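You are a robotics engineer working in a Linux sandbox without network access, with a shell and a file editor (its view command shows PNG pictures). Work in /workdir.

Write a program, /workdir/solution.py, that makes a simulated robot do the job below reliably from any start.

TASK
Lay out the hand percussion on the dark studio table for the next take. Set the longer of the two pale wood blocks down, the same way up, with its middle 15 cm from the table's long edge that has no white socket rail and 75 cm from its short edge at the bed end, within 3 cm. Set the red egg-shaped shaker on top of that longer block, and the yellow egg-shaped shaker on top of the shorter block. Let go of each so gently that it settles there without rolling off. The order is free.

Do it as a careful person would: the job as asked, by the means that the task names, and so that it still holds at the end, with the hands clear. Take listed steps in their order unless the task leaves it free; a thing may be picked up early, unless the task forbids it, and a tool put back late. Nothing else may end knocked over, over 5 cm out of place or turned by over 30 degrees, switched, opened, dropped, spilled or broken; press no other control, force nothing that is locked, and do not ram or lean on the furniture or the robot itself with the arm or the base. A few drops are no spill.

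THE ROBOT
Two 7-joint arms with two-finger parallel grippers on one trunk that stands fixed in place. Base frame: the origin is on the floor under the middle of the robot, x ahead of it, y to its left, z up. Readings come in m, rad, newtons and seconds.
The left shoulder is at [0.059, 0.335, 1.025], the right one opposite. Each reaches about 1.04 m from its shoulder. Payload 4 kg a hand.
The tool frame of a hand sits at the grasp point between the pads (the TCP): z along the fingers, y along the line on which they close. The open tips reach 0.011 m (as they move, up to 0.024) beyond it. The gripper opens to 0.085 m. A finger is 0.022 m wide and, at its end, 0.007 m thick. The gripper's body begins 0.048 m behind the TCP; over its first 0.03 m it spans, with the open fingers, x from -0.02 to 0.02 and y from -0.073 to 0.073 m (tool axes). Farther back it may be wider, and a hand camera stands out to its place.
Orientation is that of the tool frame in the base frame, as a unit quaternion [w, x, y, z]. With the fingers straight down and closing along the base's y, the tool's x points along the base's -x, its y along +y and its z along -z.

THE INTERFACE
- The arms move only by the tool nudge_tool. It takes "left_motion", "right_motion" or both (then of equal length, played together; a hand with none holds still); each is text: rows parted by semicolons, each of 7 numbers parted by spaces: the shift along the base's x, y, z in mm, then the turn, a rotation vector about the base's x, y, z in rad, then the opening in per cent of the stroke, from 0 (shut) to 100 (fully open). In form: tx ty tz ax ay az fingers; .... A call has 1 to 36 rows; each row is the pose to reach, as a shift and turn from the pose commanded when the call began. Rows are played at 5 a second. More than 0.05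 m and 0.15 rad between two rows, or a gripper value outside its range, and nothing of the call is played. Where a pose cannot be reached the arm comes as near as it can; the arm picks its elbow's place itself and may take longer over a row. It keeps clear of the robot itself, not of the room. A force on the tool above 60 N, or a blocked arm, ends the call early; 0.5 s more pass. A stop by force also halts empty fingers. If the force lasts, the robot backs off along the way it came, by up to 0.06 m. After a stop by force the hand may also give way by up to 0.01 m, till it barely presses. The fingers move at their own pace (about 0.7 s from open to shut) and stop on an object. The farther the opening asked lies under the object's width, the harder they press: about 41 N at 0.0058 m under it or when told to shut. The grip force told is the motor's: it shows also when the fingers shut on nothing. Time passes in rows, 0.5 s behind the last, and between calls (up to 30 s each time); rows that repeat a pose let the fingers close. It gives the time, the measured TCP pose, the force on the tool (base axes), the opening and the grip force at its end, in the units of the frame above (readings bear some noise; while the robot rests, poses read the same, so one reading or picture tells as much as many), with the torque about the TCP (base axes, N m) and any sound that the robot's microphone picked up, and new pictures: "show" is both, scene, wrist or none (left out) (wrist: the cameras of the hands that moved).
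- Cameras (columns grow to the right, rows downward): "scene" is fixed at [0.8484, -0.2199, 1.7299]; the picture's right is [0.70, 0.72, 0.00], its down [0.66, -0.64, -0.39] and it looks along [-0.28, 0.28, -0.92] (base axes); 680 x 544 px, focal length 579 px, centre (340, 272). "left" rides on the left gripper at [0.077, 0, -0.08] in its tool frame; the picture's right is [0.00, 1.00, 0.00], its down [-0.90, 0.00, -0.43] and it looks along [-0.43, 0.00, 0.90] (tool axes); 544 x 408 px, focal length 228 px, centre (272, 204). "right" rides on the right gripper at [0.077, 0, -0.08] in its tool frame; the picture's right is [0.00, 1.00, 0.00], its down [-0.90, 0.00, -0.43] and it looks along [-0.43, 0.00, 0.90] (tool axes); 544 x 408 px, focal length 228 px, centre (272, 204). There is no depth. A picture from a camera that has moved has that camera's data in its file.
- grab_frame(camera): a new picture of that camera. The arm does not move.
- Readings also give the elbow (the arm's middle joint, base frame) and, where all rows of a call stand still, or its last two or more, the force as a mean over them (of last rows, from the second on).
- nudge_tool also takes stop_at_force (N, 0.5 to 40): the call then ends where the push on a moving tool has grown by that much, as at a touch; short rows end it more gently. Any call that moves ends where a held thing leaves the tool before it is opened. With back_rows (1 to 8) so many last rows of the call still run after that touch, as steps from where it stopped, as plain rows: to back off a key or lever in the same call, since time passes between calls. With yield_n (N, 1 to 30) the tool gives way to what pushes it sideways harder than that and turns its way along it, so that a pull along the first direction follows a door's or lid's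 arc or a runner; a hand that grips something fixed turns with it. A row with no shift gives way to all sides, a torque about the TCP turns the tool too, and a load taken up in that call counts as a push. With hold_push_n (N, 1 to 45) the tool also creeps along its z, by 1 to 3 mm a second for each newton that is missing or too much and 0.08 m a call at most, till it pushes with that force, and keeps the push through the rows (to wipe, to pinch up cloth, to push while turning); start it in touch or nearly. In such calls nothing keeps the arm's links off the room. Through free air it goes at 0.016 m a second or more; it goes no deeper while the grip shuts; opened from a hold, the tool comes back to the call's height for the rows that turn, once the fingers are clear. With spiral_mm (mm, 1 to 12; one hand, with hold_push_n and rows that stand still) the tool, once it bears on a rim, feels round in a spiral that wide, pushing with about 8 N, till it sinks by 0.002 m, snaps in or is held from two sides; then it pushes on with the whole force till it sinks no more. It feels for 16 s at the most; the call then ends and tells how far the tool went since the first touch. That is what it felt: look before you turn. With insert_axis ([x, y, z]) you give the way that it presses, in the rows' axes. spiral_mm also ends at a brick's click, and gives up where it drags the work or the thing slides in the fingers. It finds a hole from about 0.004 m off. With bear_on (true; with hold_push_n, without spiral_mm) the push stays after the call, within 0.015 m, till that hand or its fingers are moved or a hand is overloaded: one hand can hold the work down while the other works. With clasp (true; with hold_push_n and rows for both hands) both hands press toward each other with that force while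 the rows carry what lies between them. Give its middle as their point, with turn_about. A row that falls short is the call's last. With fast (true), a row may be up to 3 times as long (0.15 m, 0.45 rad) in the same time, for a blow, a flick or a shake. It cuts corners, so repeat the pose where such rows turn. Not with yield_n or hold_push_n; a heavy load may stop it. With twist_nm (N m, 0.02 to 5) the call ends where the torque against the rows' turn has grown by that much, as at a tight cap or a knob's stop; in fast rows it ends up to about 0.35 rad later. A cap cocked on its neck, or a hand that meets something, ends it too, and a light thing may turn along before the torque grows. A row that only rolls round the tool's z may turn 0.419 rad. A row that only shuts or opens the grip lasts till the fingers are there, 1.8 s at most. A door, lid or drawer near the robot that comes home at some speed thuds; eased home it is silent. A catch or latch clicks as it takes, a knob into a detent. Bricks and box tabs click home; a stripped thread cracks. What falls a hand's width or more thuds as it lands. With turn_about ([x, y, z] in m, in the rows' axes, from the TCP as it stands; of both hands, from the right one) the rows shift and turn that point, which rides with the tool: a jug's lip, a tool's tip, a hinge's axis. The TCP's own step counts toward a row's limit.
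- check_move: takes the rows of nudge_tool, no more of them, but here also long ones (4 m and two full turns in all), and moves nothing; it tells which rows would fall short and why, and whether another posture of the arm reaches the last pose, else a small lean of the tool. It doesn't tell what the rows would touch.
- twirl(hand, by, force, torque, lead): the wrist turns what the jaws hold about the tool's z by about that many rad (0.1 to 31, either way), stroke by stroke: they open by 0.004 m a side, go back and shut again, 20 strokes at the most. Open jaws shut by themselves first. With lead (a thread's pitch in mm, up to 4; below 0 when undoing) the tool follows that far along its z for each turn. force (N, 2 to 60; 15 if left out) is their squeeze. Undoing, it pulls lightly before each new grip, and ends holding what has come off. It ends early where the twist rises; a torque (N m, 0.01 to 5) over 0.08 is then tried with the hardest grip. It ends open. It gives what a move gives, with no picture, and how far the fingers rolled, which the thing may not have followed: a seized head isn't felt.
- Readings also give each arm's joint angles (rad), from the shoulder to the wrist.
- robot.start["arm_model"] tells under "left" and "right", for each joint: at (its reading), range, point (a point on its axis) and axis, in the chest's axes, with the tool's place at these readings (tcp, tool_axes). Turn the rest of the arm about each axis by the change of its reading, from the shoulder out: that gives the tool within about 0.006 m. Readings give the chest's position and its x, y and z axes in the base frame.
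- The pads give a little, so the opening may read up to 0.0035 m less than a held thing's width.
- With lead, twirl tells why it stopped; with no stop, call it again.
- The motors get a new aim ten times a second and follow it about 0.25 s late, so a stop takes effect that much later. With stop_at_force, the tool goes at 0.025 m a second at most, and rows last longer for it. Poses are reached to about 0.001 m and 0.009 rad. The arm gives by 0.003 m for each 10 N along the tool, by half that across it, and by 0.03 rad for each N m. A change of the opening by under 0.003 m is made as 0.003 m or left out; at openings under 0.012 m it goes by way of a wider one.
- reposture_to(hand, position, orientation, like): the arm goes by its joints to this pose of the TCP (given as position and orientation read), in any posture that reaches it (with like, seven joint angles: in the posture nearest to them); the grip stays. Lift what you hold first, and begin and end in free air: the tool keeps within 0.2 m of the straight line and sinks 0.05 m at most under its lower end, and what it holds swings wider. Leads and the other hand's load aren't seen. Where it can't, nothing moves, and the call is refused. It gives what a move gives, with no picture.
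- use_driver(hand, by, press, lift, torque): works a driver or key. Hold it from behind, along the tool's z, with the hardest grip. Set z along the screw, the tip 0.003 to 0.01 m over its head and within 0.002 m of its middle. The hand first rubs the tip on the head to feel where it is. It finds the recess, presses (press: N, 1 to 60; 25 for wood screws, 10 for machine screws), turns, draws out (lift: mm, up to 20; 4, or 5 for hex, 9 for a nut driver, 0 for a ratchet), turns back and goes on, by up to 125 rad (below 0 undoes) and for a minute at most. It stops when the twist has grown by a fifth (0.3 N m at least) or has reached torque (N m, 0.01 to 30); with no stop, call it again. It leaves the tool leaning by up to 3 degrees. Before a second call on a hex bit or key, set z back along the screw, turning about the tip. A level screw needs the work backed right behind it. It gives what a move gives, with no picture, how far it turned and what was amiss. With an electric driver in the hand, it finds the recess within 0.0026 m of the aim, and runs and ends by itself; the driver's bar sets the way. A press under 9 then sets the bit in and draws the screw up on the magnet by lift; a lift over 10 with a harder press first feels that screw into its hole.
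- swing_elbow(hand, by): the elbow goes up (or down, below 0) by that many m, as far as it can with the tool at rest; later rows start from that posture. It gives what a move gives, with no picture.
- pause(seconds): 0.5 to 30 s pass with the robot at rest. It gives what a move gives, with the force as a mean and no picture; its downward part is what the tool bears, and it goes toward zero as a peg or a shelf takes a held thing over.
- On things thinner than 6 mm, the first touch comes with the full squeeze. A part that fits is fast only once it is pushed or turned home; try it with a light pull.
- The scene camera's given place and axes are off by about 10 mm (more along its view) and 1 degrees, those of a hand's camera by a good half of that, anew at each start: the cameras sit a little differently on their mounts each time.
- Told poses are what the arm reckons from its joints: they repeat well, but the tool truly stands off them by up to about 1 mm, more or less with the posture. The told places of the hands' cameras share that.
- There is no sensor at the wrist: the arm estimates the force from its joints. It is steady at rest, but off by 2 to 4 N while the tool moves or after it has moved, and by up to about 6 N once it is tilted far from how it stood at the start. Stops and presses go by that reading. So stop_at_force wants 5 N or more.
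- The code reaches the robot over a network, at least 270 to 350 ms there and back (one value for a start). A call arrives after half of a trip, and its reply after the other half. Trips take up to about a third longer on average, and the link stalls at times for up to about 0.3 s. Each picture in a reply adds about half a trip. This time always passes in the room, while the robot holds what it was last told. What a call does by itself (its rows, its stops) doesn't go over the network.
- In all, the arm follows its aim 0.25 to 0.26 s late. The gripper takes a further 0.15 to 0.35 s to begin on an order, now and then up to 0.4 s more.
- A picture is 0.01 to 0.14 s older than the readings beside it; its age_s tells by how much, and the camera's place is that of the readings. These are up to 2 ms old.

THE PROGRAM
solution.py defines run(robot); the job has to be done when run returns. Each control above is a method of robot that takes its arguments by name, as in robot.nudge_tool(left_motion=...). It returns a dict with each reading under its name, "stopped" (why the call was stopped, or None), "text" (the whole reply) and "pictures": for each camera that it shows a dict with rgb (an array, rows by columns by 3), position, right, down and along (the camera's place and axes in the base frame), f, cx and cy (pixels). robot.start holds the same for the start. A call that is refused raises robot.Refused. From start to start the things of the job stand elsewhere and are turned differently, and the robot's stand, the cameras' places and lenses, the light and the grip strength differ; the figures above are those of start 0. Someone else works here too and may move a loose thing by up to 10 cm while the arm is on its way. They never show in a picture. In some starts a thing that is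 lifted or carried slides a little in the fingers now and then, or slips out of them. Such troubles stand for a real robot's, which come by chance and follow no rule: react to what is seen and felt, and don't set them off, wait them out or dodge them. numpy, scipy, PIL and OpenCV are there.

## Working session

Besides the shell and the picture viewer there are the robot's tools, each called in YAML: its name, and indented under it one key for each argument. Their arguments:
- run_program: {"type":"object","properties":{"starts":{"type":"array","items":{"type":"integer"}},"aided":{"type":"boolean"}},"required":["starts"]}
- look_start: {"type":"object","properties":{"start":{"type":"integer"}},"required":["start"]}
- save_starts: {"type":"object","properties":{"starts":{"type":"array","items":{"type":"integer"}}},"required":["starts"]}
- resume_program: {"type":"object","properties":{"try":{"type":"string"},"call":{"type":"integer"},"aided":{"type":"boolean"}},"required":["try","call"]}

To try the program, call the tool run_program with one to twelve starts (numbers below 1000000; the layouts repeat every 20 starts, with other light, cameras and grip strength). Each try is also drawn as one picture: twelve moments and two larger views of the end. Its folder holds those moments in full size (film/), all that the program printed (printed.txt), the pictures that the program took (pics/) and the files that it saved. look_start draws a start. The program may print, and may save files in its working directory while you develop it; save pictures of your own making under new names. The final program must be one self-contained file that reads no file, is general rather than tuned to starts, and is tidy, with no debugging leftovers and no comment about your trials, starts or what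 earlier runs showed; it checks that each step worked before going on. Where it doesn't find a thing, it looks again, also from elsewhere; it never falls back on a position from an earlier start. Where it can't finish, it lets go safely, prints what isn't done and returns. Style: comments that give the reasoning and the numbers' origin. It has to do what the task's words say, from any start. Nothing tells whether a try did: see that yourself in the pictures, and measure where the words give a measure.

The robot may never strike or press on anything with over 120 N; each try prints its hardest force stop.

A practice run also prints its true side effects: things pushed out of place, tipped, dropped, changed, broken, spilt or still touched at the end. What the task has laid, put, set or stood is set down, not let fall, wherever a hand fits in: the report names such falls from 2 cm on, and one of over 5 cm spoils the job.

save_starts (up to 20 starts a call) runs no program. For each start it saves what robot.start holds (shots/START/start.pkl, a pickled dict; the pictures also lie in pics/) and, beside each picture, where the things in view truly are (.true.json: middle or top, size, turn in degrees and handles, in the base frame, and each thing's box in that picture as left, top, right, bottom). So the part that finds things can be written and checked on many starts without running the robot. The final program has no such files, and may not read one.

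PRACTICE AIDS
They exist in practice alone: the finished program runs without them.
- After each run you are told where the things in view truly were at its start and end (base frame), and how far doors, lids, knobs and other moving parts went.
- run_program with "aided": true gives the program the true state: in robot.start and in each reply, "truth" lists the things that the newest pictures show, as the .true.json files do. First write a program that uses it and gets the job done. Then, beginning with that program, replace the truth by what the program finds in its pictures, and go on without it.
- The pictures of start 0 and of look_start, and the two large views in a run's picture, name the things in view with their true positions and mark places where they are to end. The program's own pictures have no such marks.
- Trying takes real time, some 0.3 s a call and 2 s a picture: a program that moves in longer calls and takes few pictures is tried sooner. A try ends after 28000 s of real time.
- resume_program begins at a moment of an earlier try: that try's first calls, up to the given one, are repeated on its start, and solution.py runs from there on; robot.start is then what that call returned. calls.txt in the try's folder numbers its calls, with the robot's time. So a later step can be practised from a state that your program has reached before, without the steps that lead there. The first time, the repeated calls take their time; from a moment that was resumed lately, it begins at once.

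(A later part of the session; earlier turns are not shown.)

```bash
cd /workdir/dev; cat build.sh; cat head.py; cat part_motion.py
```

```text
cd /workdir/dev
python - "$@" <<'P'
import sys
parts=[open(f).read().strip('\n') for f in ('head.py','part_model.py','part_vision.py','part_motion.py','part_job.py')]
s=parts[0]+'\n\n'+'\n\n\n'.join(parts[1:])+'\n'
open('clean.py','w').write(s)
open('../solution.py','w').write(s+''.join(open(f).read() for f in sys.argv[1:]))
P
python -c "import ast;ast.parse(open('/workdir/solution.py').read())"; wc -l clean.py
import contextlib
import itertools
import math
from dataclasses import dataclass, replace
from functools import cache, cached_property, partial

import cv2
import numpy as np
from scipy.optimize import least_squares
from scipy.spatial.transform import Rotation

# ---------------------------------------------------------------- moving

STROKE = 0.085
# The hand camera in the tool frame, and a line of sight 10 degrees above its axis: that part
# of its picture is clear of the fingers.
CAMERA = np.array([0.077, 0.0, -0.08])
CLEAR_SIGHT = np.array([-0.27, 0.0, 0.96])
PLUMB = math.radians(25)    # the hand's tilt at which its camera looks straight down
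# Joint angles of a waiting arm: the elbow up and the four rolling joints at mid-range.
POISED = [0.0, 0.4, 0.0, 1.55, 0.0, 0.8, 0.0]


class Snag(Exception):
    """A step did not go as planned."""


def orientation(heading, tilt):
    """Tool axes: the fingers lean toward the heading, under the camera, and close level."""
    return Rotation.from_euler("ZY", [heading, -tilt]).as_matrix() @ np.diag([1.0, -1.0, -1.0])


def raised(pose, by):
    return pose + [0, 0, by, 0, 0]


class Arms:
    """The two arms. A pose is the TCP's x, y and z with the hand's heading and tilt."""

    def __init__(self, robot):
        self.robot, self.state = robot, dict(robot.start)
        self.grip = dict.fromkeys(SIDES, STROKE)
        self.heading, self.shoulder = {}, {}
        for side in SIDES:
            model = robot.start["arm_model"][side]
            shoulder, elbow, wrist = np.array(model["point"])[[1, 3, 5]]
            self.shoulder[side] = shoulder + robot.start["chest position"]
            self.upper_arm, self.forearm = math.dist(shoulder, elbow), math.dist(elbow, wrist)
            self.hand = math.dist(wrist, model["tcp"])
            # Headings are not wrapped but counted like the last joint's reading, so that
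            # the way to heading 0 is the way to the middle of that joint's range.
            self.heading[side] = model["at"][6] * model["axis"][6][2]

    def tool(self, side):
        w, x, y, z = self.state[f"{side}_orientation"]
        position = np.array(self.state[f"{side}_position"])
        return position, Rotation.from_quat([x, y, z, w]).as_matrix()

    def pose(self, side):
        position, axes = self.tool(side)
        turn = wrap(math.atan2(axes[0, 1], -axes[1, 1]) - self.heading[side])
        return np.array([*position, self.heading[side] + turn, math.atan2(axes[2, 0], -axes[2, 2])])

    def opening(self, side):
        return self.state[f"{side}_opening"]

    def squeeze(self, side):
        return self.state[f"{side}_grasp_force"]

    def shot(self, side, load=None):
        return Shot(side, self.state["pictures"][side], *self.tool(side), self.opening(side), load)

    def nearest(self, place):
        """The side whose shoulder and hand together are nearest to a place."""
        return min(SIDES, key=lambda side: math.dist(self.shoulder[side][:2], place[:2])
                   + math.dist(self.tool(side)[0][:2], place[:2]))

    def bearing(self, side, place):
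        """The heading from the shoulder to a place: the one that the arm takes most easily."""
        x, y = place[:2] - self.shoulder[side][:2]
        return math.atan2(y, x)

    def wrist(self, side, pose):
        """Where the wrist has to be for a pose, from the shoulder."""
        return pose[:3] - self.hand * orientation(*pose[3:])[:, 2] - self.shoulder[side]

    def spare(self, side, pose):
        """How far the arm is short of stretched in a pose."""
        return self.upper_arm + self.forearm - np.linalg.norm(self.wrist(side, pose))

    def reaches(self, side, pose):
        """Keeps the arm 20 mm short of stretched and its last joint well off its ends."""
        return (self.spare(side, pose) > 0.02
                and abs(pose[3] - self.bearing(side, pose)) < math.radians(110))

    def bend(self, side, pose):
        """How far the hand points down from the forearm's line, with the elbow up.

        Near 0 two joints line up, and the wrist has to spin round to follow a small move.
        """
        wrist = self.wrist(side, pose)
        span = np.linalg.norm(wrist)
        at_wrist = math.acos((span ** 2 + self.forearm ** 2 - self.upper_arm ** 2)
                             / (2 * span * self.forearm))
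        lean = pose[4] * math.cos(pose[3] - math.atan2(wrist[1], wrist[0]))
        return math.acos(-wrist[2] / span) - at_wrist - lean

    def aimed(self, side, point, height, heading=0.0, tilt=PLUMB):
        """A pose that has the camera at that height over a point, looking at it.

        If it is out of reach, the camera stays back; its wide lens still takes the point in.
        """
        axes = orientation(heading, tilt)
        sight = axes @ CLEAR_SIGHT
        pose = np.array([*(point + sight * height / sight[2] - axes @ CAMERA), heading, tilt])
        for _ in range(40):
            if not self.reaches(side, pose):
                pose[:2] += 0.02 * (self.shoulder[side][:2] - pose[:2])
        return pose

    def call(self, control, **arguments):
        try:
            self.state.update(control(**arguments))
        except self.robot.Refused as refusal:
            raise Snag(f"a move was refused: {refusal}") from refusal
        return self.state["stopped"]

    def play(self, rows, **options):
        motions = {f"{side}_motion": "; ".join(" ".join(f"{v:.4f}" for v in row) for row in part)
                   for side, part in rows.items()}
        return self.call(self.robot.nudge_tool, **motions, **options)

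    def poise(self, side, pose):
        """Brings the arm back to its waiting posture: from move to move the elbow creeps."""
        if np.max(abs(np.subtract(self.state[f"{side}_joint angles"], POISED))) > 0.4:
            x, y, z, w = Rotation.from_matrix(orientation(*pose[3:])).as_quat().tolist()
            self.call(self.robot.reposture_to, hand=side, position=pose[:3].tolist(),
                      orientation=[w, x, y, z], like=POISED)
            self.heading[side] = pose[3]

    def move(self, goals, step=0.04, look=False, touch=None):
        """Takes the hands straight to their goal poses, by `step` a row.

        Tells whether a push of `touch` newtons ended the move; any other early end is a Snag.
        """
        starts = {side: self.pose(side) for side in goals}
        ways = {side: goals[side] - starts[side] for side in goals}
        # The steps keep a margin under a row's limits of 0.05 m and 0.15 rad.
        count = math.ceil(max(max(np.linalg.norm(way[:3]) / step, np.linalg.norm(way[3:]) / 0.125)
                              for way in ways.values()) + 1e-6)
        # A last row at rest lets the arm catch up before its picture is taken.
        shares = np.append(np.arange(1, count + 1) / count, [1.0] * look)
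        parts = np.array_split(shares, math.ceil(len(shares) / 36))
        for part in parts:
            poses = {side: starts[side] + part[:, None] * ways[side] for side in goals}
            options = {"stop_at_force": touch} if touch else {}
            if look and part is parts[-1]:
                options["show"] = "wrist"
            stopped = self.play({side: [self.row(side, pose) for pose in poses[side]]
                                 for side in goals}, **options)
            for side in goals:
                self.heading[side] = poses[side][len(part) // 2, 3]
            if stopped and touch and "force" in stopped:
                return True
            if stopped:
                raise Snag(f"a move was cut short: {stopped}")
        for side, goal in goals.items():
            # Several times the 1 mm and 0.009 rad to which the arm reaches a pose.
            if np.any(abs(self.pose(side) - goal) > [0.004] * 3 + [0.05] * 2):
                raise Snag(f"the {side} hand fell short")
        return False

    def row(self, side, pose):
        position, axes = self.tool(side)
        turn = Rotation.from_matrix(orientation(*pose[3:]) @ axes.T).as_rotvec()
        return [*(1000 * (pose[:3] - position)), *turn, 100 * self.grip[side] / STROKE]

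    def fingers(self, side, opening, rows=1):
        """Opens or shuts the fingers; more rows make it gentler."""
        openings = np.linspace(self.grip[side], opening, rows + 1)[1:]
        self.grip[side] = opening
        self.play({side: [[0] * 6 + [100 * width / STROKE] for width in openings]})


# ---------------------------------------------------------------- planning

HEADINGS = np.radians(np.arange(-180, 180, 10))
TILTS = np.radians(np.arange(10, 41, 5))    # steeper, the arm is short; flatter, the wrist is low
HOVER, NEAR = 0.125, 0.06                   # heights over a grasp from which it is checked
AMPLE = 0.015                               # room that is several times the errors of seeing


@cache
def hand_points(opening):
    return np.vstack([box_points(lo, hi) for lo, hi in hand_boxes(opening)])


def holding(thing, heading, tilt):
    """The pose that has a thing between the pads.

    The shut fingertips hang up to 24 mm under the TCP; 29 mm keeps them off what the thing
    stands on. A standing egg is taken higher, with its waist in the middle of the pads.
    """
    rise = (0.033 if thing.is_round else 0.029) - thing.half_height
    along = orientation(heading, tilt)[:, 2]
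    return np.array([*(thing.centre + along * rise / along[2]), heading, tilt])


def room(points, pose, obstacles):
    """Least distance from points that ride with the tool to the obstacles, AMPLE at most."""
    points = pose[:3] + points @ orientation(*pose[3:]).T
    return min([AMPLE] + [thing.distance(points).min() for thing in obstacles
                          if math.dist(thing.centre[:2], pose[:2]) < 0.3])


@dataclass(frozen=True, eq=False)
class Grasp:
    """A hand at a thing: the opening before and after the hold, and the pose."""
    thing: Thing
    side: str
    opening: float
    pose: np.ndarray

    @cached_property
    def load(self):
        """Points on the thing, in the tool frame."""
        thing = self.thing
        points = EGG_MESH if thing.is_egg else box_points(-thing.size / 2, thing.size / 2)
        return (thing.world(points) - self.pose[:3]) @ orientation(*self.pose[3:])

    @property
    def width(self):
        return np.ptp(self.load[:, 1])

    @cached_property
    def points(self):
        return np.vstack([hand_points(self.opening), self.load])


def best_pose(arms, side, thing, headings, tilt, points, obstacles, preferred):
    """The merit and pose of the best way to hold a thing where it is, or None.

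    The merit is the room around the hand, less 2 mm for each radian off the preferred heading,
    up to 6 mm for a wrist that is nearly straight, and up to 4 mm for an arm that has no reach
    left for a correction.
    """
    bearing = arms.bearing(side, thing.centre)
    best = None
    for heading in sorted(bearing + wrap(headings - bearing), key=lambda h: abs(h - preferred)):
        cost = 0.002 * abs(heading - preferred)
        if best and best[0] >= AMPLE - cost:
            break
        pose = holding(thing, heading, tilt)
        if arms.reaches(side, pose) and arms.reaches(side, raised(pose, HOVER)):
            gap = room(points, pose, obstacles)
            cost += np.interp(arms.bend(side, pose), [0.0, 0.3], [0.006, 0.0])
            cost += np.interp(arms.spare(side, raised(pose, HOVER)), [0.02, 0.035], [0.004, 0.0])
            # Under 3 mm, the errors of seeing may turn a gap into a touch.
            if gap > 0.003 and not (best and best[0] >= gap - cost):
                best = gap - cost, pose
    return best


def plan_release(arms, grasp, target, things):
    """The merit and pose of the best way to set a held thing down as the target, or None."""
    obstacles = [t for t in things if t.name != target.name and not t.bears(target)]
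    preferred = grasp.pose[3]
    for block in things:
        if target.lean and block.bears(target):
            # A lying egg rolls across its axis: give it the block's length to do so.
            preferred += wrap(block.yaw + math.pi / 2 - target.yaw, math.pi)
    return best_pose(arms, grasp.side, target, grasp.pose[3] + HEADINGS, grasp.pose[4],
                     grasp.points, obstacles, preferred)


def plan_grasp(arms, thing, target, things, sides, preferred_tilt):
    """The grasp that leaves the most room at both ends of the way, or None.

    Its tilt serves at both ends, so that the thing stays the same way up.
    """
    obstacles = [t for t in things if t.name != thing.name and not t.bears(thing)]
    across = HEADINGS if thing.is_round else thing.yaw + np.array([0, math.pi])
    # Where a lying egg cannot be taken across, fingers opened for its length take it any way.
    ways = [(across, thing.size[1])] + [(HEADINGS, thing.size[2])] * bool(thing.lean)
    options = []
    # 13 mm to spare at each finger, or 7 mm where neighbours are close.
    for side, (headings, width), play, tilt in itertools.product(sides, ways, (0.026, 0.014), TILTS):
        opening = min(width + play, STROKE)
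        pick = best_pose(arms, side, thing, headings, tilt, hand_points(opening), obstacles,
                         arms.bearing(side, thing.centre))
        grasp = pick and Grasp(thing, side, opening, pick[1])
        release = grasp and plan_release(arms, grasp, target, things)
        if release:
            # The tighter end counts most; the rest breaks ties by a millimetre or two.
            tight, wide = sorted([pick[0], release[0]])
            options.append((tight + 0.3 * wide + 0.2 * (play - width)
                            - 0.01 * abs(tilt - preferred_tilt)
                            - 0.01 * math.dist(thing.centre, arms.shoulder[side]), grasp))
    return max(options, key=lambda option: option[0])[1] if options else None


def carrying_height(grasp, start, end, things):
    """The lowest TCP height at which hand and load pass from pose to pose with ample room.

    It begins 40 mm over the table, clear of leads and the like, and at 130 mm it is over an
    egg on a block. Carried low, a thing that slips has little way to fall.
    """
    obstacles = [t for t in things if t.name != grasp.thing.name]
    for height in grasp.pose[2] + np.arange(0.04, 0.13, 0.005):
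        way = np.linspace(start, end, 24)
        way[:, 2] = height
        if all(room(grasp.points, pose, obstacles) >= AMPLE for pose in way):
            break
    return height
```

```bash
cd /workdir/dev; cat part_job.py
```

```text
# ---------------------------------------------------------------- the job

FROM_LONG_EDGE, FROM_BED_END = 0.15, 0.75
BEARERS = {"yellow egg": "short block", "red egg": "long block"}
# The long block goes to its place bare; only then does it get its egg.
STEPS = ("yellow egg", "long block", "red egg")
USUAL_LEVEL = 0.74      # a table's usual height, taken only until this one is measured
WORK_DEPTH = 0.45       # how far in from the near edge the arms reach
# Camera height (m), heading and tilt (degrees) of views that differ enough to calibrate by.
# They keep the fingers 0.15 m or more over a table whose height is not known yet.
CALIBRATION_VIEWS = ((0.30, 60, 42), (0.30, 40, 8), (0.30, -40, 8), (0.30, -60, 42))


class Job:
    def __init__(self, robot):
        self.arms = Arms(robot)
        self.mounts = dict.fromkeys(SIDES)
        self.level = USUAL_LEVEL
        self.front, self.ends = None, []    # the table's near edge and its short edges
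        self.goal = None
        self.parking = None     # where the red egg is being set aside, if it is
        self.things = {}
        self.whereabouts = {}   # where each thing was last seen or felt

    # ------------------------------------------------------------ looking

    def station(self, side):
        """Where a hand waits: before its shoulder, with a view of its half of the table."""
        return np.array([0.64, self.arms.shoulder[side][1], self.level + 0.29, 0.0, PLUMB])

    def look(self, goals, **options):
        self.arms.move(goals, look=True, **options)
        return [self.view(side) for side in goals]

    def view(self, side, load=None):
        return View(self.arms.shot(side, load), self.mounts[side])

    def stand_by(self, sides=SIDES):
        """Sends these hands to their stations, with the arms in their waiting posture."""
        goals = {side: self.station(side) for side in sides
                 if math.dist(self.arms.pose(side), self.station(side)) > 0.03}
        try:
            if goals:
                self.arms.move(goals)
        finally:
            for side in sides:
                self.arms.poise(side, self.station(side))

    def make_way(self, side):
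        self.stand_by([other for other in SIDES if other != side])

    def may_be(self, name, places):
        """Whether the thing may be at these places."""
        possible = np.ones(places.shape[:-1], bool)
        if self.front:
            # Not off the table: the floor is of pale wood too.
            possible &= abs(self.front.inside(places) - WORK_DEPTH / 2) < WORK_DEPTH / 2 + 0.01
        for end in self.ends:
            possible &= end.inside(places) > -0.01
        if name in self.things:
            # Someone may move it by 0.1 m; if it is farther off, `find` starts afresh.
            possible &= np.linalg.norm(places - self.things[name].centre[:2], axis=-1) < 0.15
        return possible

    def sight(self, name, view):
        """A sighting of the thing, where it was or else anywhere in the view, or None."""
        # Apparent size gives a range to some 15 mm; the usual table height is as far off again.
        slack = 0.03 if view.calibrated else 0.06
        if name in self.things:
            known = self.things[name]
            if match(known, view, 0.002).share < 0.4:
                return None
            sighting = fit(known, view)
            if (sighting.quality > (SURE if known.is_egg else LIKELY)
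                    and abs(sighting.thing.foot - known.foot) < slack):
                return sighting
        # An egg may stand on the table or a block's height above it.
        rise = SIZES["long block"][2] / 2 * (name in EGGS and view.calibrated)
        return search(name, view, self.level + rise, slack + rise, partial(self.may_be, name))

    def settled(self, sighting):
        """The sighted thing on what bears it: the table or, for an egg, perhaps a block."""
        low = sighting.on(self.level)
        for block in self.things.values():
            if sighting.view.calibrated and block.bears(sighting.on(block.top)):
                # Glare makes an egg look up to 10 mm too low: the divide lies under half way.
                if sighting.thing.foot > self.level + 0.016 or block.distance(low.centre) < 0.01:
                    return sighting.on(block.top)
        return low

    def observe(self, view, held=None):
        """Takes note of the things that a view shows, and gives their sightings by name."""
        seen = {}
        for name in BLOCKS + EGGS:
            sighting = None if name == held else self.sight(name, view)
            if sighting:
                seen[name] = sighting
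                self.things[name] = self.settled(sighting)
                self.whereabouts[name] = self.things[name].centre
        return seen

    def lookouts(self, name):
        """Places to look for a thing from: around where it was, then along the whole table."""
        views = []
        if name in self.whereabouts:
            place = self.whereabouts[name][:2]
            views += [(place, 0.27, 0.0), (place, 0.36, 0.7), (place, 0.36, -0.7)]
        middle = self.front.point - FROM_LONG_EDGE * self.front.normal
        for heading in (0.0, 0.7):
            views += [(np.array([middle[0], y]), 0.36, heading) for y in (0.55, 0.2, -0.2, -0.55)]
        for place, height, heading in views:
            side = self.arms.nearest(place)
            yield side, self.arms.aimed(side, np.append(place, self.level), height, heading)

    def find(self, name, *others):
        """Looks until the thing is seen, and then for those others that did not show with it."""
        for side, pose in self.lookouts(name):
            self.make_way(side)
            seen = self.observe(*self.look({side: pose}))
            if name in seen:
                break
            self.things.pop(name, None)
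        else:
            raise Snag(f"the {name} is nowhere to be seen")
        for other in set(others) - seen.keys():
            self.find(other)

    # ------------------------------------------------------------ measuring the table

    def find_front(self, views):
        """Finds the table's long edge on the robot's side, going out from among the eggs."""
        eggs = [self.things[name].centre[:2] for name in EGGS if name in self.things]
        if not eggs:
            raise Snag("no shaker is in view")
        # 50 mm farther in, the start is clear of the edge even if the eggs are at it.
        front = find_edge(views, self.level, np.mean(eggs, 0) + [0.05, 0.0], math.pi,
                          np.radians(np.arange(-15, 16)), (-0.4, 0.4), need=0.6)
        if front is None:
            raise Snag("the table's near edge is not to be seen")
        _, _, value = colours_beside(front, views, self.level, (-0.08, -0.01), (-0.4, 0.4))
        if np.median(value) > 0.85:
            raise Snag("the near edge has the white rail; the bare one is out of reach")
        self.front = front

    def survey(self, shift):
        """Finds the things, the table's height and near edge, and the cameras' mount errors."""
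        self.mounts, self.front, self.things = dict.fromkeys(SIDES), None, {}
        overview = self.look({side: self.station(side) + [shift, 0, 0, 0, 0] for side in SIDES})
        for view, name in itertools.product(overview, EGGS):
            sighting = self.sight(name, view)
            if sighting:
                self.things[name] = sighting.on(self.level)
        self.find_front(overview)
        sightings = [s for view in overview for s in self.observe(view).values()]
        aims = {}
        for side in SIDES:
            near = [t.centre for t in self.things.values() if self.arms.nearest(t.centre) == side]
            x, y, _ = np.mean(near, 0) if near else self.station(side)[:3]
            # 0.22 m or more to their own sides, the hands stay well apart.
            aims[side] = np.array([x + shift, math.copysign(max(abs(y), 0.22), y), self.level])
        for height, *angles in CALIBRATION_VIEWS:
            for view in self.look({side: self.arms.aimed(side, aims[side], height,
                                                         *np.radians(angles)) for side in SIDES}):
                sightings += self.observe(view).values()
        # Each camera needs its six unknowns fixed from at least four views.
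        for side in SIDES:
            if len({id(s.view) for s in sightings if s.view.shot.side == side}) < 4:
                raise Snag(f"the {side} camera saw too little to be calibrated")
        mounts, level, things, miss = adjust(sightings, self.things, self.level)
        # Edges are found to about 0.3 px; twice that means that something has moved meanwhile.
        if miss > 0.6:
            raise Snag("the views do not agree")
        self.mounts, self.level, self.things = mounts, level, things
        self.find_front([View(view.shot, mounts[view.shot.side]) for view in overview])

    def find_goal(self, shift):
        """Finds the table's short edges, and the block's place from the one at the bed."""
        front, self.ends, beds = self.front, [], []
        self.stand_by()
        ways = dict(zip(SIDES, (-front.along, front.along)))
        # The bed end has to lie FROM_BED_END out from a place that the arms can reach.
        corners = {side: front.point + way * (FROM_BED_END - 0.05 + shift - front.point @ way)
                   for side, way in ways.items()}
        views = self.look({
            side: self.arms.aimed(side, np.append(corner - 0.12 * front.normal, self.level), 0.36)
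            for side, corner in corners.items()})
        for view, way, corner in zip(views, ways.values(), corners.values()):
            # The table is a rectangle, and its gear lies more than 0.28 m in from the front.
            end = find_edge([view], self.level, corner - 0.3 * way - 0.15 * front.normal,
                            math.atan2(way[1], way[0]), np.radians([-1, 0, 1]), (-0.13, 0.13),
                            need=0.8)
            if end is None:
                continue
            self.ends.append(end)
            # The bed's cover is a dull red, of a hue near 0 degrees; the floor's is over 30.
            hue, sat, _ = colours_beside(end, [view], self.level, (0.02, 0.15), (-0.15, 0.15))
            if hue.size and np.mean((abs(wrap(hue, 360)) < 17) & (sat > 0.2)) > 0.4:
                beds.append(end)
        if len(beds) != 1:
            raise Snag("it is not plain to see which short edge has the bed beyond it")
        edges = {front: FROM_LONG_EDGE, beds[0]: FROM_BED_END}
        self.goal = np.linalg.solve([edge.normal for edge in edges],
                                    [edge.point @ edge.normal - way for edge, way in edges.items()])

    # ------------------------------------------------------------ moving a thing

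    def done(self, name):
        """Whether the thing was last seen where the task wants it."""
        thing = self.things.get(name)
        if thing and name == "long block":
            # Half of the 30 mm allowed; the other half is for the errors of measuring.
            return math.dist(thing.centre[:2], self.goal) < 0.015
        block = self.things.get(BEARERS.get(name))
        return bool(thing and block and block.bears(thing, margin=0.012))

    def gap_to_way(self, egg):
        """How far an egg's middle is from the ground that the long block has to pass over."""
        block = self.things["long block"]
        way = np.linspace([0, 0, 0], self.target("long block").centre - block.centre, 50)
        return block.distance(egg.resting(self.level).centre - way).min()

    def free_place(self, egg):
        """The handiest place for an egg off the long block's way, as far in as the goal."""
        arms, side = self.arms, "left" if egg.centre[1] > 0 else "right"
        places = []
        for offset in np.arange(-0.7, 0.7, 0.02):
            there = egg.resting(self.level, self.goal + offset * self.front.along)
            gaps = [self.gap_to_way(there), *(end.inside(there.centre) for end in self.ends),
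                    *(t.distance(there.centre) for t in self.things.values() if t is not egg)]
            pose = holding(there, arms.bearing(side, there.centre), PLUMB)
            # 90 mm around its middle is more than the open hand's half span.
            if min(gaps) > 0.09 and arms.reaches(side, raised(pose, HOVER)):
                places.append(there.centre[:2])
        if not places:
            raise Snag(f"there is no free place for the {egg.name}")
        return min(places, key=lambda p: math.dist(p, egg.centre[:2]) + math.dist(p, self.goal))

    def target(self, name):
        """The thing as it is to be set down."""
        thing = self.things[name]
        if name == "long block":
            return thing.resting(self.level, self.goal)
        if self.parking is not None:
            return thing.resting(self.level, self.parking)
        block = self.things[BEARERS[name]]
        return thing.resting(block.top, block.centre)

    def confirm(self, thing, side, tolerance):
        """Makes sure from the hand's newest picture that a thing is where it was taken to be."""
        if thing.name not in self.observe(self.view(side)):
            self.things.pop(thing.name)
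            raise Snag(f"the {thing.name} is not where it was")
        if self.things[thing.name].shift_from(thing) > tolerance:
            raise Snag(f"the {thing.name} has moved")
        return self.things[thing.name]

    def choose_grasp(self, thing, sides, tilt):
        """A grasp that serves to take the thing to its target."""
        target = self.target(thing.name)
        grasp = plan_grasp(self.arms, thing, target, self.things.values(), sides, tilt)
        if grasp is None:
            # What is within the open hand's half span of either place may have gone meanwhile.
            for other in list(self.things.values()):
                if min(other.distance(thing.centre), other.distance(target.centre)) < 0.073:
                    self.attempt(self.find, other.name)
            raise Snag(f"there is no room or reach to move the {thing.name}")
        return grasp

    def approach(self, name, tilt):
        """Brings an open hand round the thing, checking on the way that it is still there."""
        arms, thing = self.arms, self.things[name]
        self.stand_by()
        grasp = self.choose_grasp(thing, SIDES, tilt)
        side = grasp.side
        arms.grip[side] = grasp.opening
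        arms.move({side: raised(grasp.pose, HOVER)}, look=True)
        # Seen from afar a place is good to 10 mm, from right above to 2 or 3 mm.
        thing = self.confirm(thing, side, 0.015)
        grasp = self.choose_grasp(thing, [side], tilt)
        arms.grip[side] = grasp.opening
        arms.move({side: raised(grasp.pose, HOVER)})
        arms.move({side: raised(grasp.pose, NEAR)}, step=0.03, look=True)
        self.confirm(thing, side, 0.005)
        # 10 N is well over the 4 N by which the force reading errs in motion.
        if arms.move({side: grasp.pose}, step=0.005, look=True, touch=10):
            raise Snag(f"the hand met something beside the {name}")
        self.confirm(thing, side, 0.007)
        return grasp

    def holds(self, grasp):
        """Whether the fingers press at the thing's width, less up to 4 mm that the pads give."""
        return (abs(self.arms.opening(grasp.side) - grasp.width) < 0.005
                and self.arms.squeeze(grasp.side) > 5)

    def take_hold(self, grasp):
        """Shuts the fingers: lightly on a hollow egg, with their whole force on wood."""
        # Nearly shut, then slowly, so that the pads centre the thing without a knock.
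        self.arms.fingers(grasp.side, grasp.width + 0.004)
        self.arms.fingers(grasp.side, grasp.width - 0.006, rows=3)
        # The gripper may leave out a change of under 3 mm, so it goes on by 4 mm till it grips.
        for under in (0.010, 0.014):
            if not grasp.thing.is_egg or self.arms.squeeze(grasp.side) < 12:
                self.arms.fingers(grasp.side, grasp.width - under)
        if not self.holds(grasp):
            raise Snag(f"the fingers missed the {grasp.thing.name}")

    def carry(self, grasp, pose, **options):
        """Moves the loaded hand as Arms.move does, and makes sure that the load came along."""
        try:
            return self.arms.move({grasp.side: pose}, **options)
        finally:
            self.whereabouts[grasp.thing.name] = self.arms.pose(grasp.side)[:3]
            if not self.holds(grasp):
                raise Snag(f"the {grasp.thing.name} is not in the fingers")

    def bring(self, grasp, target):
        """Carries the load over to the target, and gives the pose in which to let it go.

        `target` is a function, as the block that an egg is to go on may be moved meanwhile.
        """
        side, name = grasp.side, grasp.thing.name
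        for attempt in range(4):
            planned = target()
            release = plan_release(self.arms, grasp, planned, self.things.values())
            if release is None:
                break
            start, end = self.arms.pose(side), release[1]
            bearers = {t.name for t in self.things.values() if t.bears(planned)}
            # From 50 mm short, a block that is to bear the load lies ahead of it in the picture.
            ahead = np.array([math.cos(end[3]), math.sin(end[3]), 0, 0, 0])
            short = end - 0.05 * ahead if bearers else end
            height = max(carrying_height(grasp, a, b, self.things.values())
                         for a, b in ((start, short), (short, end)))
            # Each further look is from higher up, where more of the table shows.
            height += 0.04 * attempt
            start, short, over = (raised(pose, height - pose[2]) for pose in (start, short, end))
            self.carry(grasp, start, step=0.015)
            self.carry(grasp, short, step=0.025, look=True)
            if (bearers <= self.observe(self.view(side, grasp.load), held=name).keys()
                    and math.dist(target().centre, planned.centre) < 0.008):
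                release = plan_release(self.arms, grasp, target(), self.things.values())
                if release and abs(release[1][3] - end[3]) < 0.4:
                    self.carry(grasp, raised(release[1], height - release[1][2]), step=0.015)
                    return release[1]
        raise Snag(f"the place for the {name} is not clear")

    def touch_down(self, grasp, pose):
        """Lowers the load until it bears; it may have slid in the fingers, so by touch."""
        if not self.carry(grasp, raised(pose, 0.008), step=0.005, touch=10):
            # Rows of 1 mm and the least force that the arm can feel make the touch gentle.
            # Should the load slide instead, the fingertips themselves land within 12 mm.
            if not self.carry(grasp, raised(pose, -0.012), step=0.001, touch=5):
                raise Snag(f"nothing bears the {grasp.thing.name} where it was to go")
        first = self.arms.pose(grasp.side)
        if first[2] > pose[2] + 0.004:
            # That is early. The force reading errs by nearly as much as a touch: feel again.
            self.carry(grasp, raised(first, 0.002), step=0.002)
            self.carry(grasp, raised(pose, -0.012), step=0.001, touch=5)
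            # A load cannot have slid by more than the pads are long.
            if self.arms.pose(grasp.side)[2] > pose[2] + 0.036:
                raise Snag(f"something is under the {grasp.thing.name}")

    def withdraw(self, side, opening):
        """Opens slowly, so that a thing rights itself between the pads, and lifts the hand off."""
        self.arms.fingers(side, opening, rows=5)
        self.rise(side)

    def rise(self, side):
        """Lifts an empty hand straight up, clear even of an egg on a block."""
        pose = self.arms.pose(side)
        if pose[2] < self.level + 0.15:
            self.arms.move({side: raised(pose, self.level + 0.16 - pose[2])}, step=0.015)

    def transfer(self, name, tilt):
        """Moves a thing to its target. If that fails, it is put back where it was taken."""
        grasp = self.approach(name, tilt)
        try:
            self.take_hold(grasp)
            self.touch_down(grasp, self.bring(grasp, lambda: self.target(name)))
        except Snag:
            if self.holds(grasp):
                self.put_back(grasp)
            raise
        finally:
            del self.things[name]
            self.withdraw(grasp.side, grasp.opening)

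    def put_back(self, grasp):
        """Sets the load down where it came from or, failing that, right where the hand is."""
        try:
            self.touch_down(grasp, self.bring(grasp, lambda: grasp.thing))
        except Snag:
            pose = self.arms.pose(grasp.side)
            self.carry(grasp, raised(pose, self.level + 0.02 - pose[2]), step=0.002, touch=5)

    # ------------------------------------------------------------ the whole

    def attempt(self, action, *arguments):
        """Tells whether the action went through; if not, says why and lifts the hands clear."""
        try:
            action(*arguments)
            return True
        except Snag as trouble:
            print(trouble)
        for side in SIDES:
            with contextlib.suppress(Snag):
                self.rise(side)
        return False

    def step(self, name, tilt):
        """Finds what a step needs and, unless it is done, moves its thing and looks at it."""
        for needed in (BEARERS.get(name, name), name):
            if needed not in self.things:
                self.find(needed)
        if self.done(name):
            return
        self.parking = None
        if name == "long block" and ("red egg" in self.things or self.attempt(self.find, "red egg")):
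            # An egg that is struck rolls off the table, so the block keeps 40 mm from its shell.
            egg = self.things["red egg"]
            if self.gap_to_way(egg) < egg.size[0] / 2 + 0.04:
                name, self.parking = egg.name, self.free_place(egg)
        self.transfer(name, tilt)
        self.find(name, BEARERS.get(name, name))

    def undone(self):
        return [name for name in STEPS if self.goal is None or not self.done(name)]

    def work(self):
        # A measurement that fails is taken again from 60 mm to either side.
        for measure in (self.survey, self.find_goal):
            if not any(self.attempt(measure, shift) for shift in (0.0, 0.06, -0.06, 0.0)):
                return
        # A thing that moves or slips costs a turn or two. Later turns prefer other tilts of
        # the hand, which see the thing in another light and take it in another way.
        turns = {name: [PLUMB + offset for offset in (0, 0, 0, -0.17, 0.17, 0, -0.17, 0.17, 0, 0)]
                 for name in STEPS}
        for _ in range(3):
            while ready := [name for name in self.undone() if turns[name]
                            and (name != "red egg" or self.done("long block"))]:
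                self.attempt(self.step, ready[0], turns[ready[0]].pop(0))
            # Something may have been moved since: look at both pairs once more from above.
            for pair in BEARERS.items():
                self.attempt(self.find, *pair)
            if not any(turns[name] for name in self.undone()):
                return


def run(robot):
    job = Job(robot)
    job.work()
    job.attempt(job.stand_by)
    for name in STEPS:
        place = f"on the {BEARERS[name]}" if name in BEARERS else "at its place"
        print(f"NOT DONE: the {name} is not {place}" if name in job.undone()
              else f"done: the {name} is {place}")
```

```bash
cd /workdir/dev; cat part_model.py
```

```text
# ---------------------------------------------------------------- the things and the hand

# Outer sizes in m: length, width, height.
SIZES = {"long block": (0.160, 0.060, 0.043), "short block": (0.125, 0.060, 0.043)}
EGG_SIZE = (0.042, 0.042, 0.055)
EGG_WAIST = 0.0255          # height of an egg's widest ring over its small flat foot
LYING = math.radians(96)    # lean of an egg that rests on its side, tip a little down
BLOCKS = tuple(SIZES)
EGGS = ("red egg", "yellow egg", "blue egg")
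SIDES = ("left", "right")
UP = np.array([0.0, 0.0, 1.0])


def wrap(angle, period=2 * math.pi):
    return (angle + period / 2) % period - period / 2


def egg_mesh():
    """Points on an egg about its middle: two half ellipsoids that meet at the waist."""
    radius, height = EGG_SIZE[0] / 2, EGG_SIZE[2]
    lower = 1.1 * EGG_WAIST     # the foot cuts the last tenth off the lower half
    points = []
    for a in np.linspace(-math.asin(EGG_WAIST / lower), math.pi / 2, 15):
        z = EGG_WAIST + (height - EGG_WAIST if a > 0 else lower) * math.sin(a) - height / 2
        points += [(radius * math.cos(a) * math.cos(b), radius * math.cos(a) * math.sin(b), z)
                   for b in np.arange(28) * math.tau / 28]
    return np.array(points)


EGG_MESH = egg_mesh()
# Corners of a unit box; the first four go round its top.
BOX_MESH = np.array([(x, y, z) for z in (0.5, -0.5)
                     for x, y in ((0.5, 0.5), (-0.5, 0.5), (-0.5, -0.5), (0.5, -0.5))])


@dataclass(frozen=True, eq=False)
class Thing:
    """A block or an egg. Yaw is the way of a block's length, or of a lying egg's tip."""
    name: str
    centre: np.ndarray
    yaw: float = 0.0
    lean: float = 0.0

    @property
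    def is_egg(self):
        return self.name in EGGS

    @property
    def is_round(self):
        return self.is_egg and not self.lean

    @property
    def size(self):
        return np.array(SIZES.get(self.name, EGG_SIZE))

    @property
    def mesh(self):
        return EGG_MESH if self.is_egg else BOX_MESH * self.size

    @property
    def axes(self):
        return Rotation.from_euler("ZY", [self.yaw, self.lean]).as_matrix()

    @property
    def half_height(self):
        # A lying egg rests on a slightly flattened side, 2 mm inside its radius.
        return EGG_SIZE[0] / 2 - 0.002 if self.lean else self.size[2] / 2

    @property
    def foot(self):
        return self.centre[2] - self.half_height

    @property
    def top(self):
        return self.centre[2] + self.half_height

    def world(self, points):
        return self.centre + points @ self.axes.T

    def resting(self, level, place=None):
        """The same thing with its foot on that level, and over that place if one is given."""
        x, y = (self.centre if place is None else place)[:2]
        return replace(self, centre=np.array([x, y, level + self.half_height]))

    def bears(self, other, margin=0.0):
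        """Whether this is a block with that egg on its top, so far in from the rim."""
        offset = (other.centre - self.centre) @ self.axes
        return bool(other.is_egg and not self.is_egg and abs(other.foot - self.top) < 0.005
                    and np.all(abs(offset[:2]) < self.size[:2] / 2 - margin))

    def shift_from(self, other):
        """How far the ends of this thing lie from those of the other, at most."""
        turn = abs(wrap(self.yaw - other.yaw, math.pi)) * (not self.is_round)
        return (math.dist(self.centre, other.centre)
                + (turn + abs(self.lean - other.lean)) * self.size.max() / 2)

    def distance(self, points):
        """Distance to the column under the thing's top: what a hand from above must miss."""
        d = (points - self.centre) @ Rotation.from_euler("Z", self.yaw).as_matrix()
        d = np.concatenate([abs(d[..., :2]), d[..., 2:]], -1)
        # An egg counts as a ball of its radius drawn out along its axis.
        rounding = EGG_SIZE[0] / 2 if self.is_egg else 0.0
        d = d - ((self.size[::-1] if self.lean else self.size) / 2 - rounding)
        return np.linalg.norm(np.maximum(d, 0), axis=-1) + np.minimum(d.max(-1), 0) - rounding


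def hand_boxes(opening):
    """The hand as boxes (low corner, high corner) in the tool frame, fingers first.

    Fingers and palm follow the robot's description: the tips reach 24 mm past the TCP when
    shut and 11 mm when open. The rest is the outline of the hand with a little to spare.
    """
    half, tip = opening / 2, 0.024 - 0.013 * (opening / 0.085) ** 2
    pad = ((-0.011, half, tip - 0.038), (0.011, half + 0.013, tip))
    link = ((-0.020, half, -0.090), (0.020, min(half + 0.035, 0.073), tip - 0.036))

    def mirrored(lo, hi):
        return (lo[0], -hi[1], lo[2]), (hi[0], -lo[1], hi[2])

    return np.array([pad, mirrored(*pad), link, mirrored(*link),
                     ((-0.020, -0.04, -0.090), (0.020, 0.04, -0.048)),     # palm
                     ((-0.040, -0.04, -0.200), (0.040, 0.04, -0.090)),     # wrist
                     ((-0.058, -0.02, -0.125), (-0.030, 0.02, -0.075)),    # box under the wrist
                     ((0.040, -0.02, -0.130), (0.110, 0.02, -0.075))])     # camera


def box_points(lo, hi):
    """Points on a box's faces, 10 mm apart at most: a quarter of the smallest thing's width."""
    lines = [np.linspace(a, b, math.ceil((b - a) / 0.01) + 1) for a, b in zip(lo, hi)]
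    points = np.stack(np.meshgrid(*lines), -1).reshape(-1, 3)
    return points[(np.isclose(points, lo) | np.isclose(points, hi)).any(1)]
```

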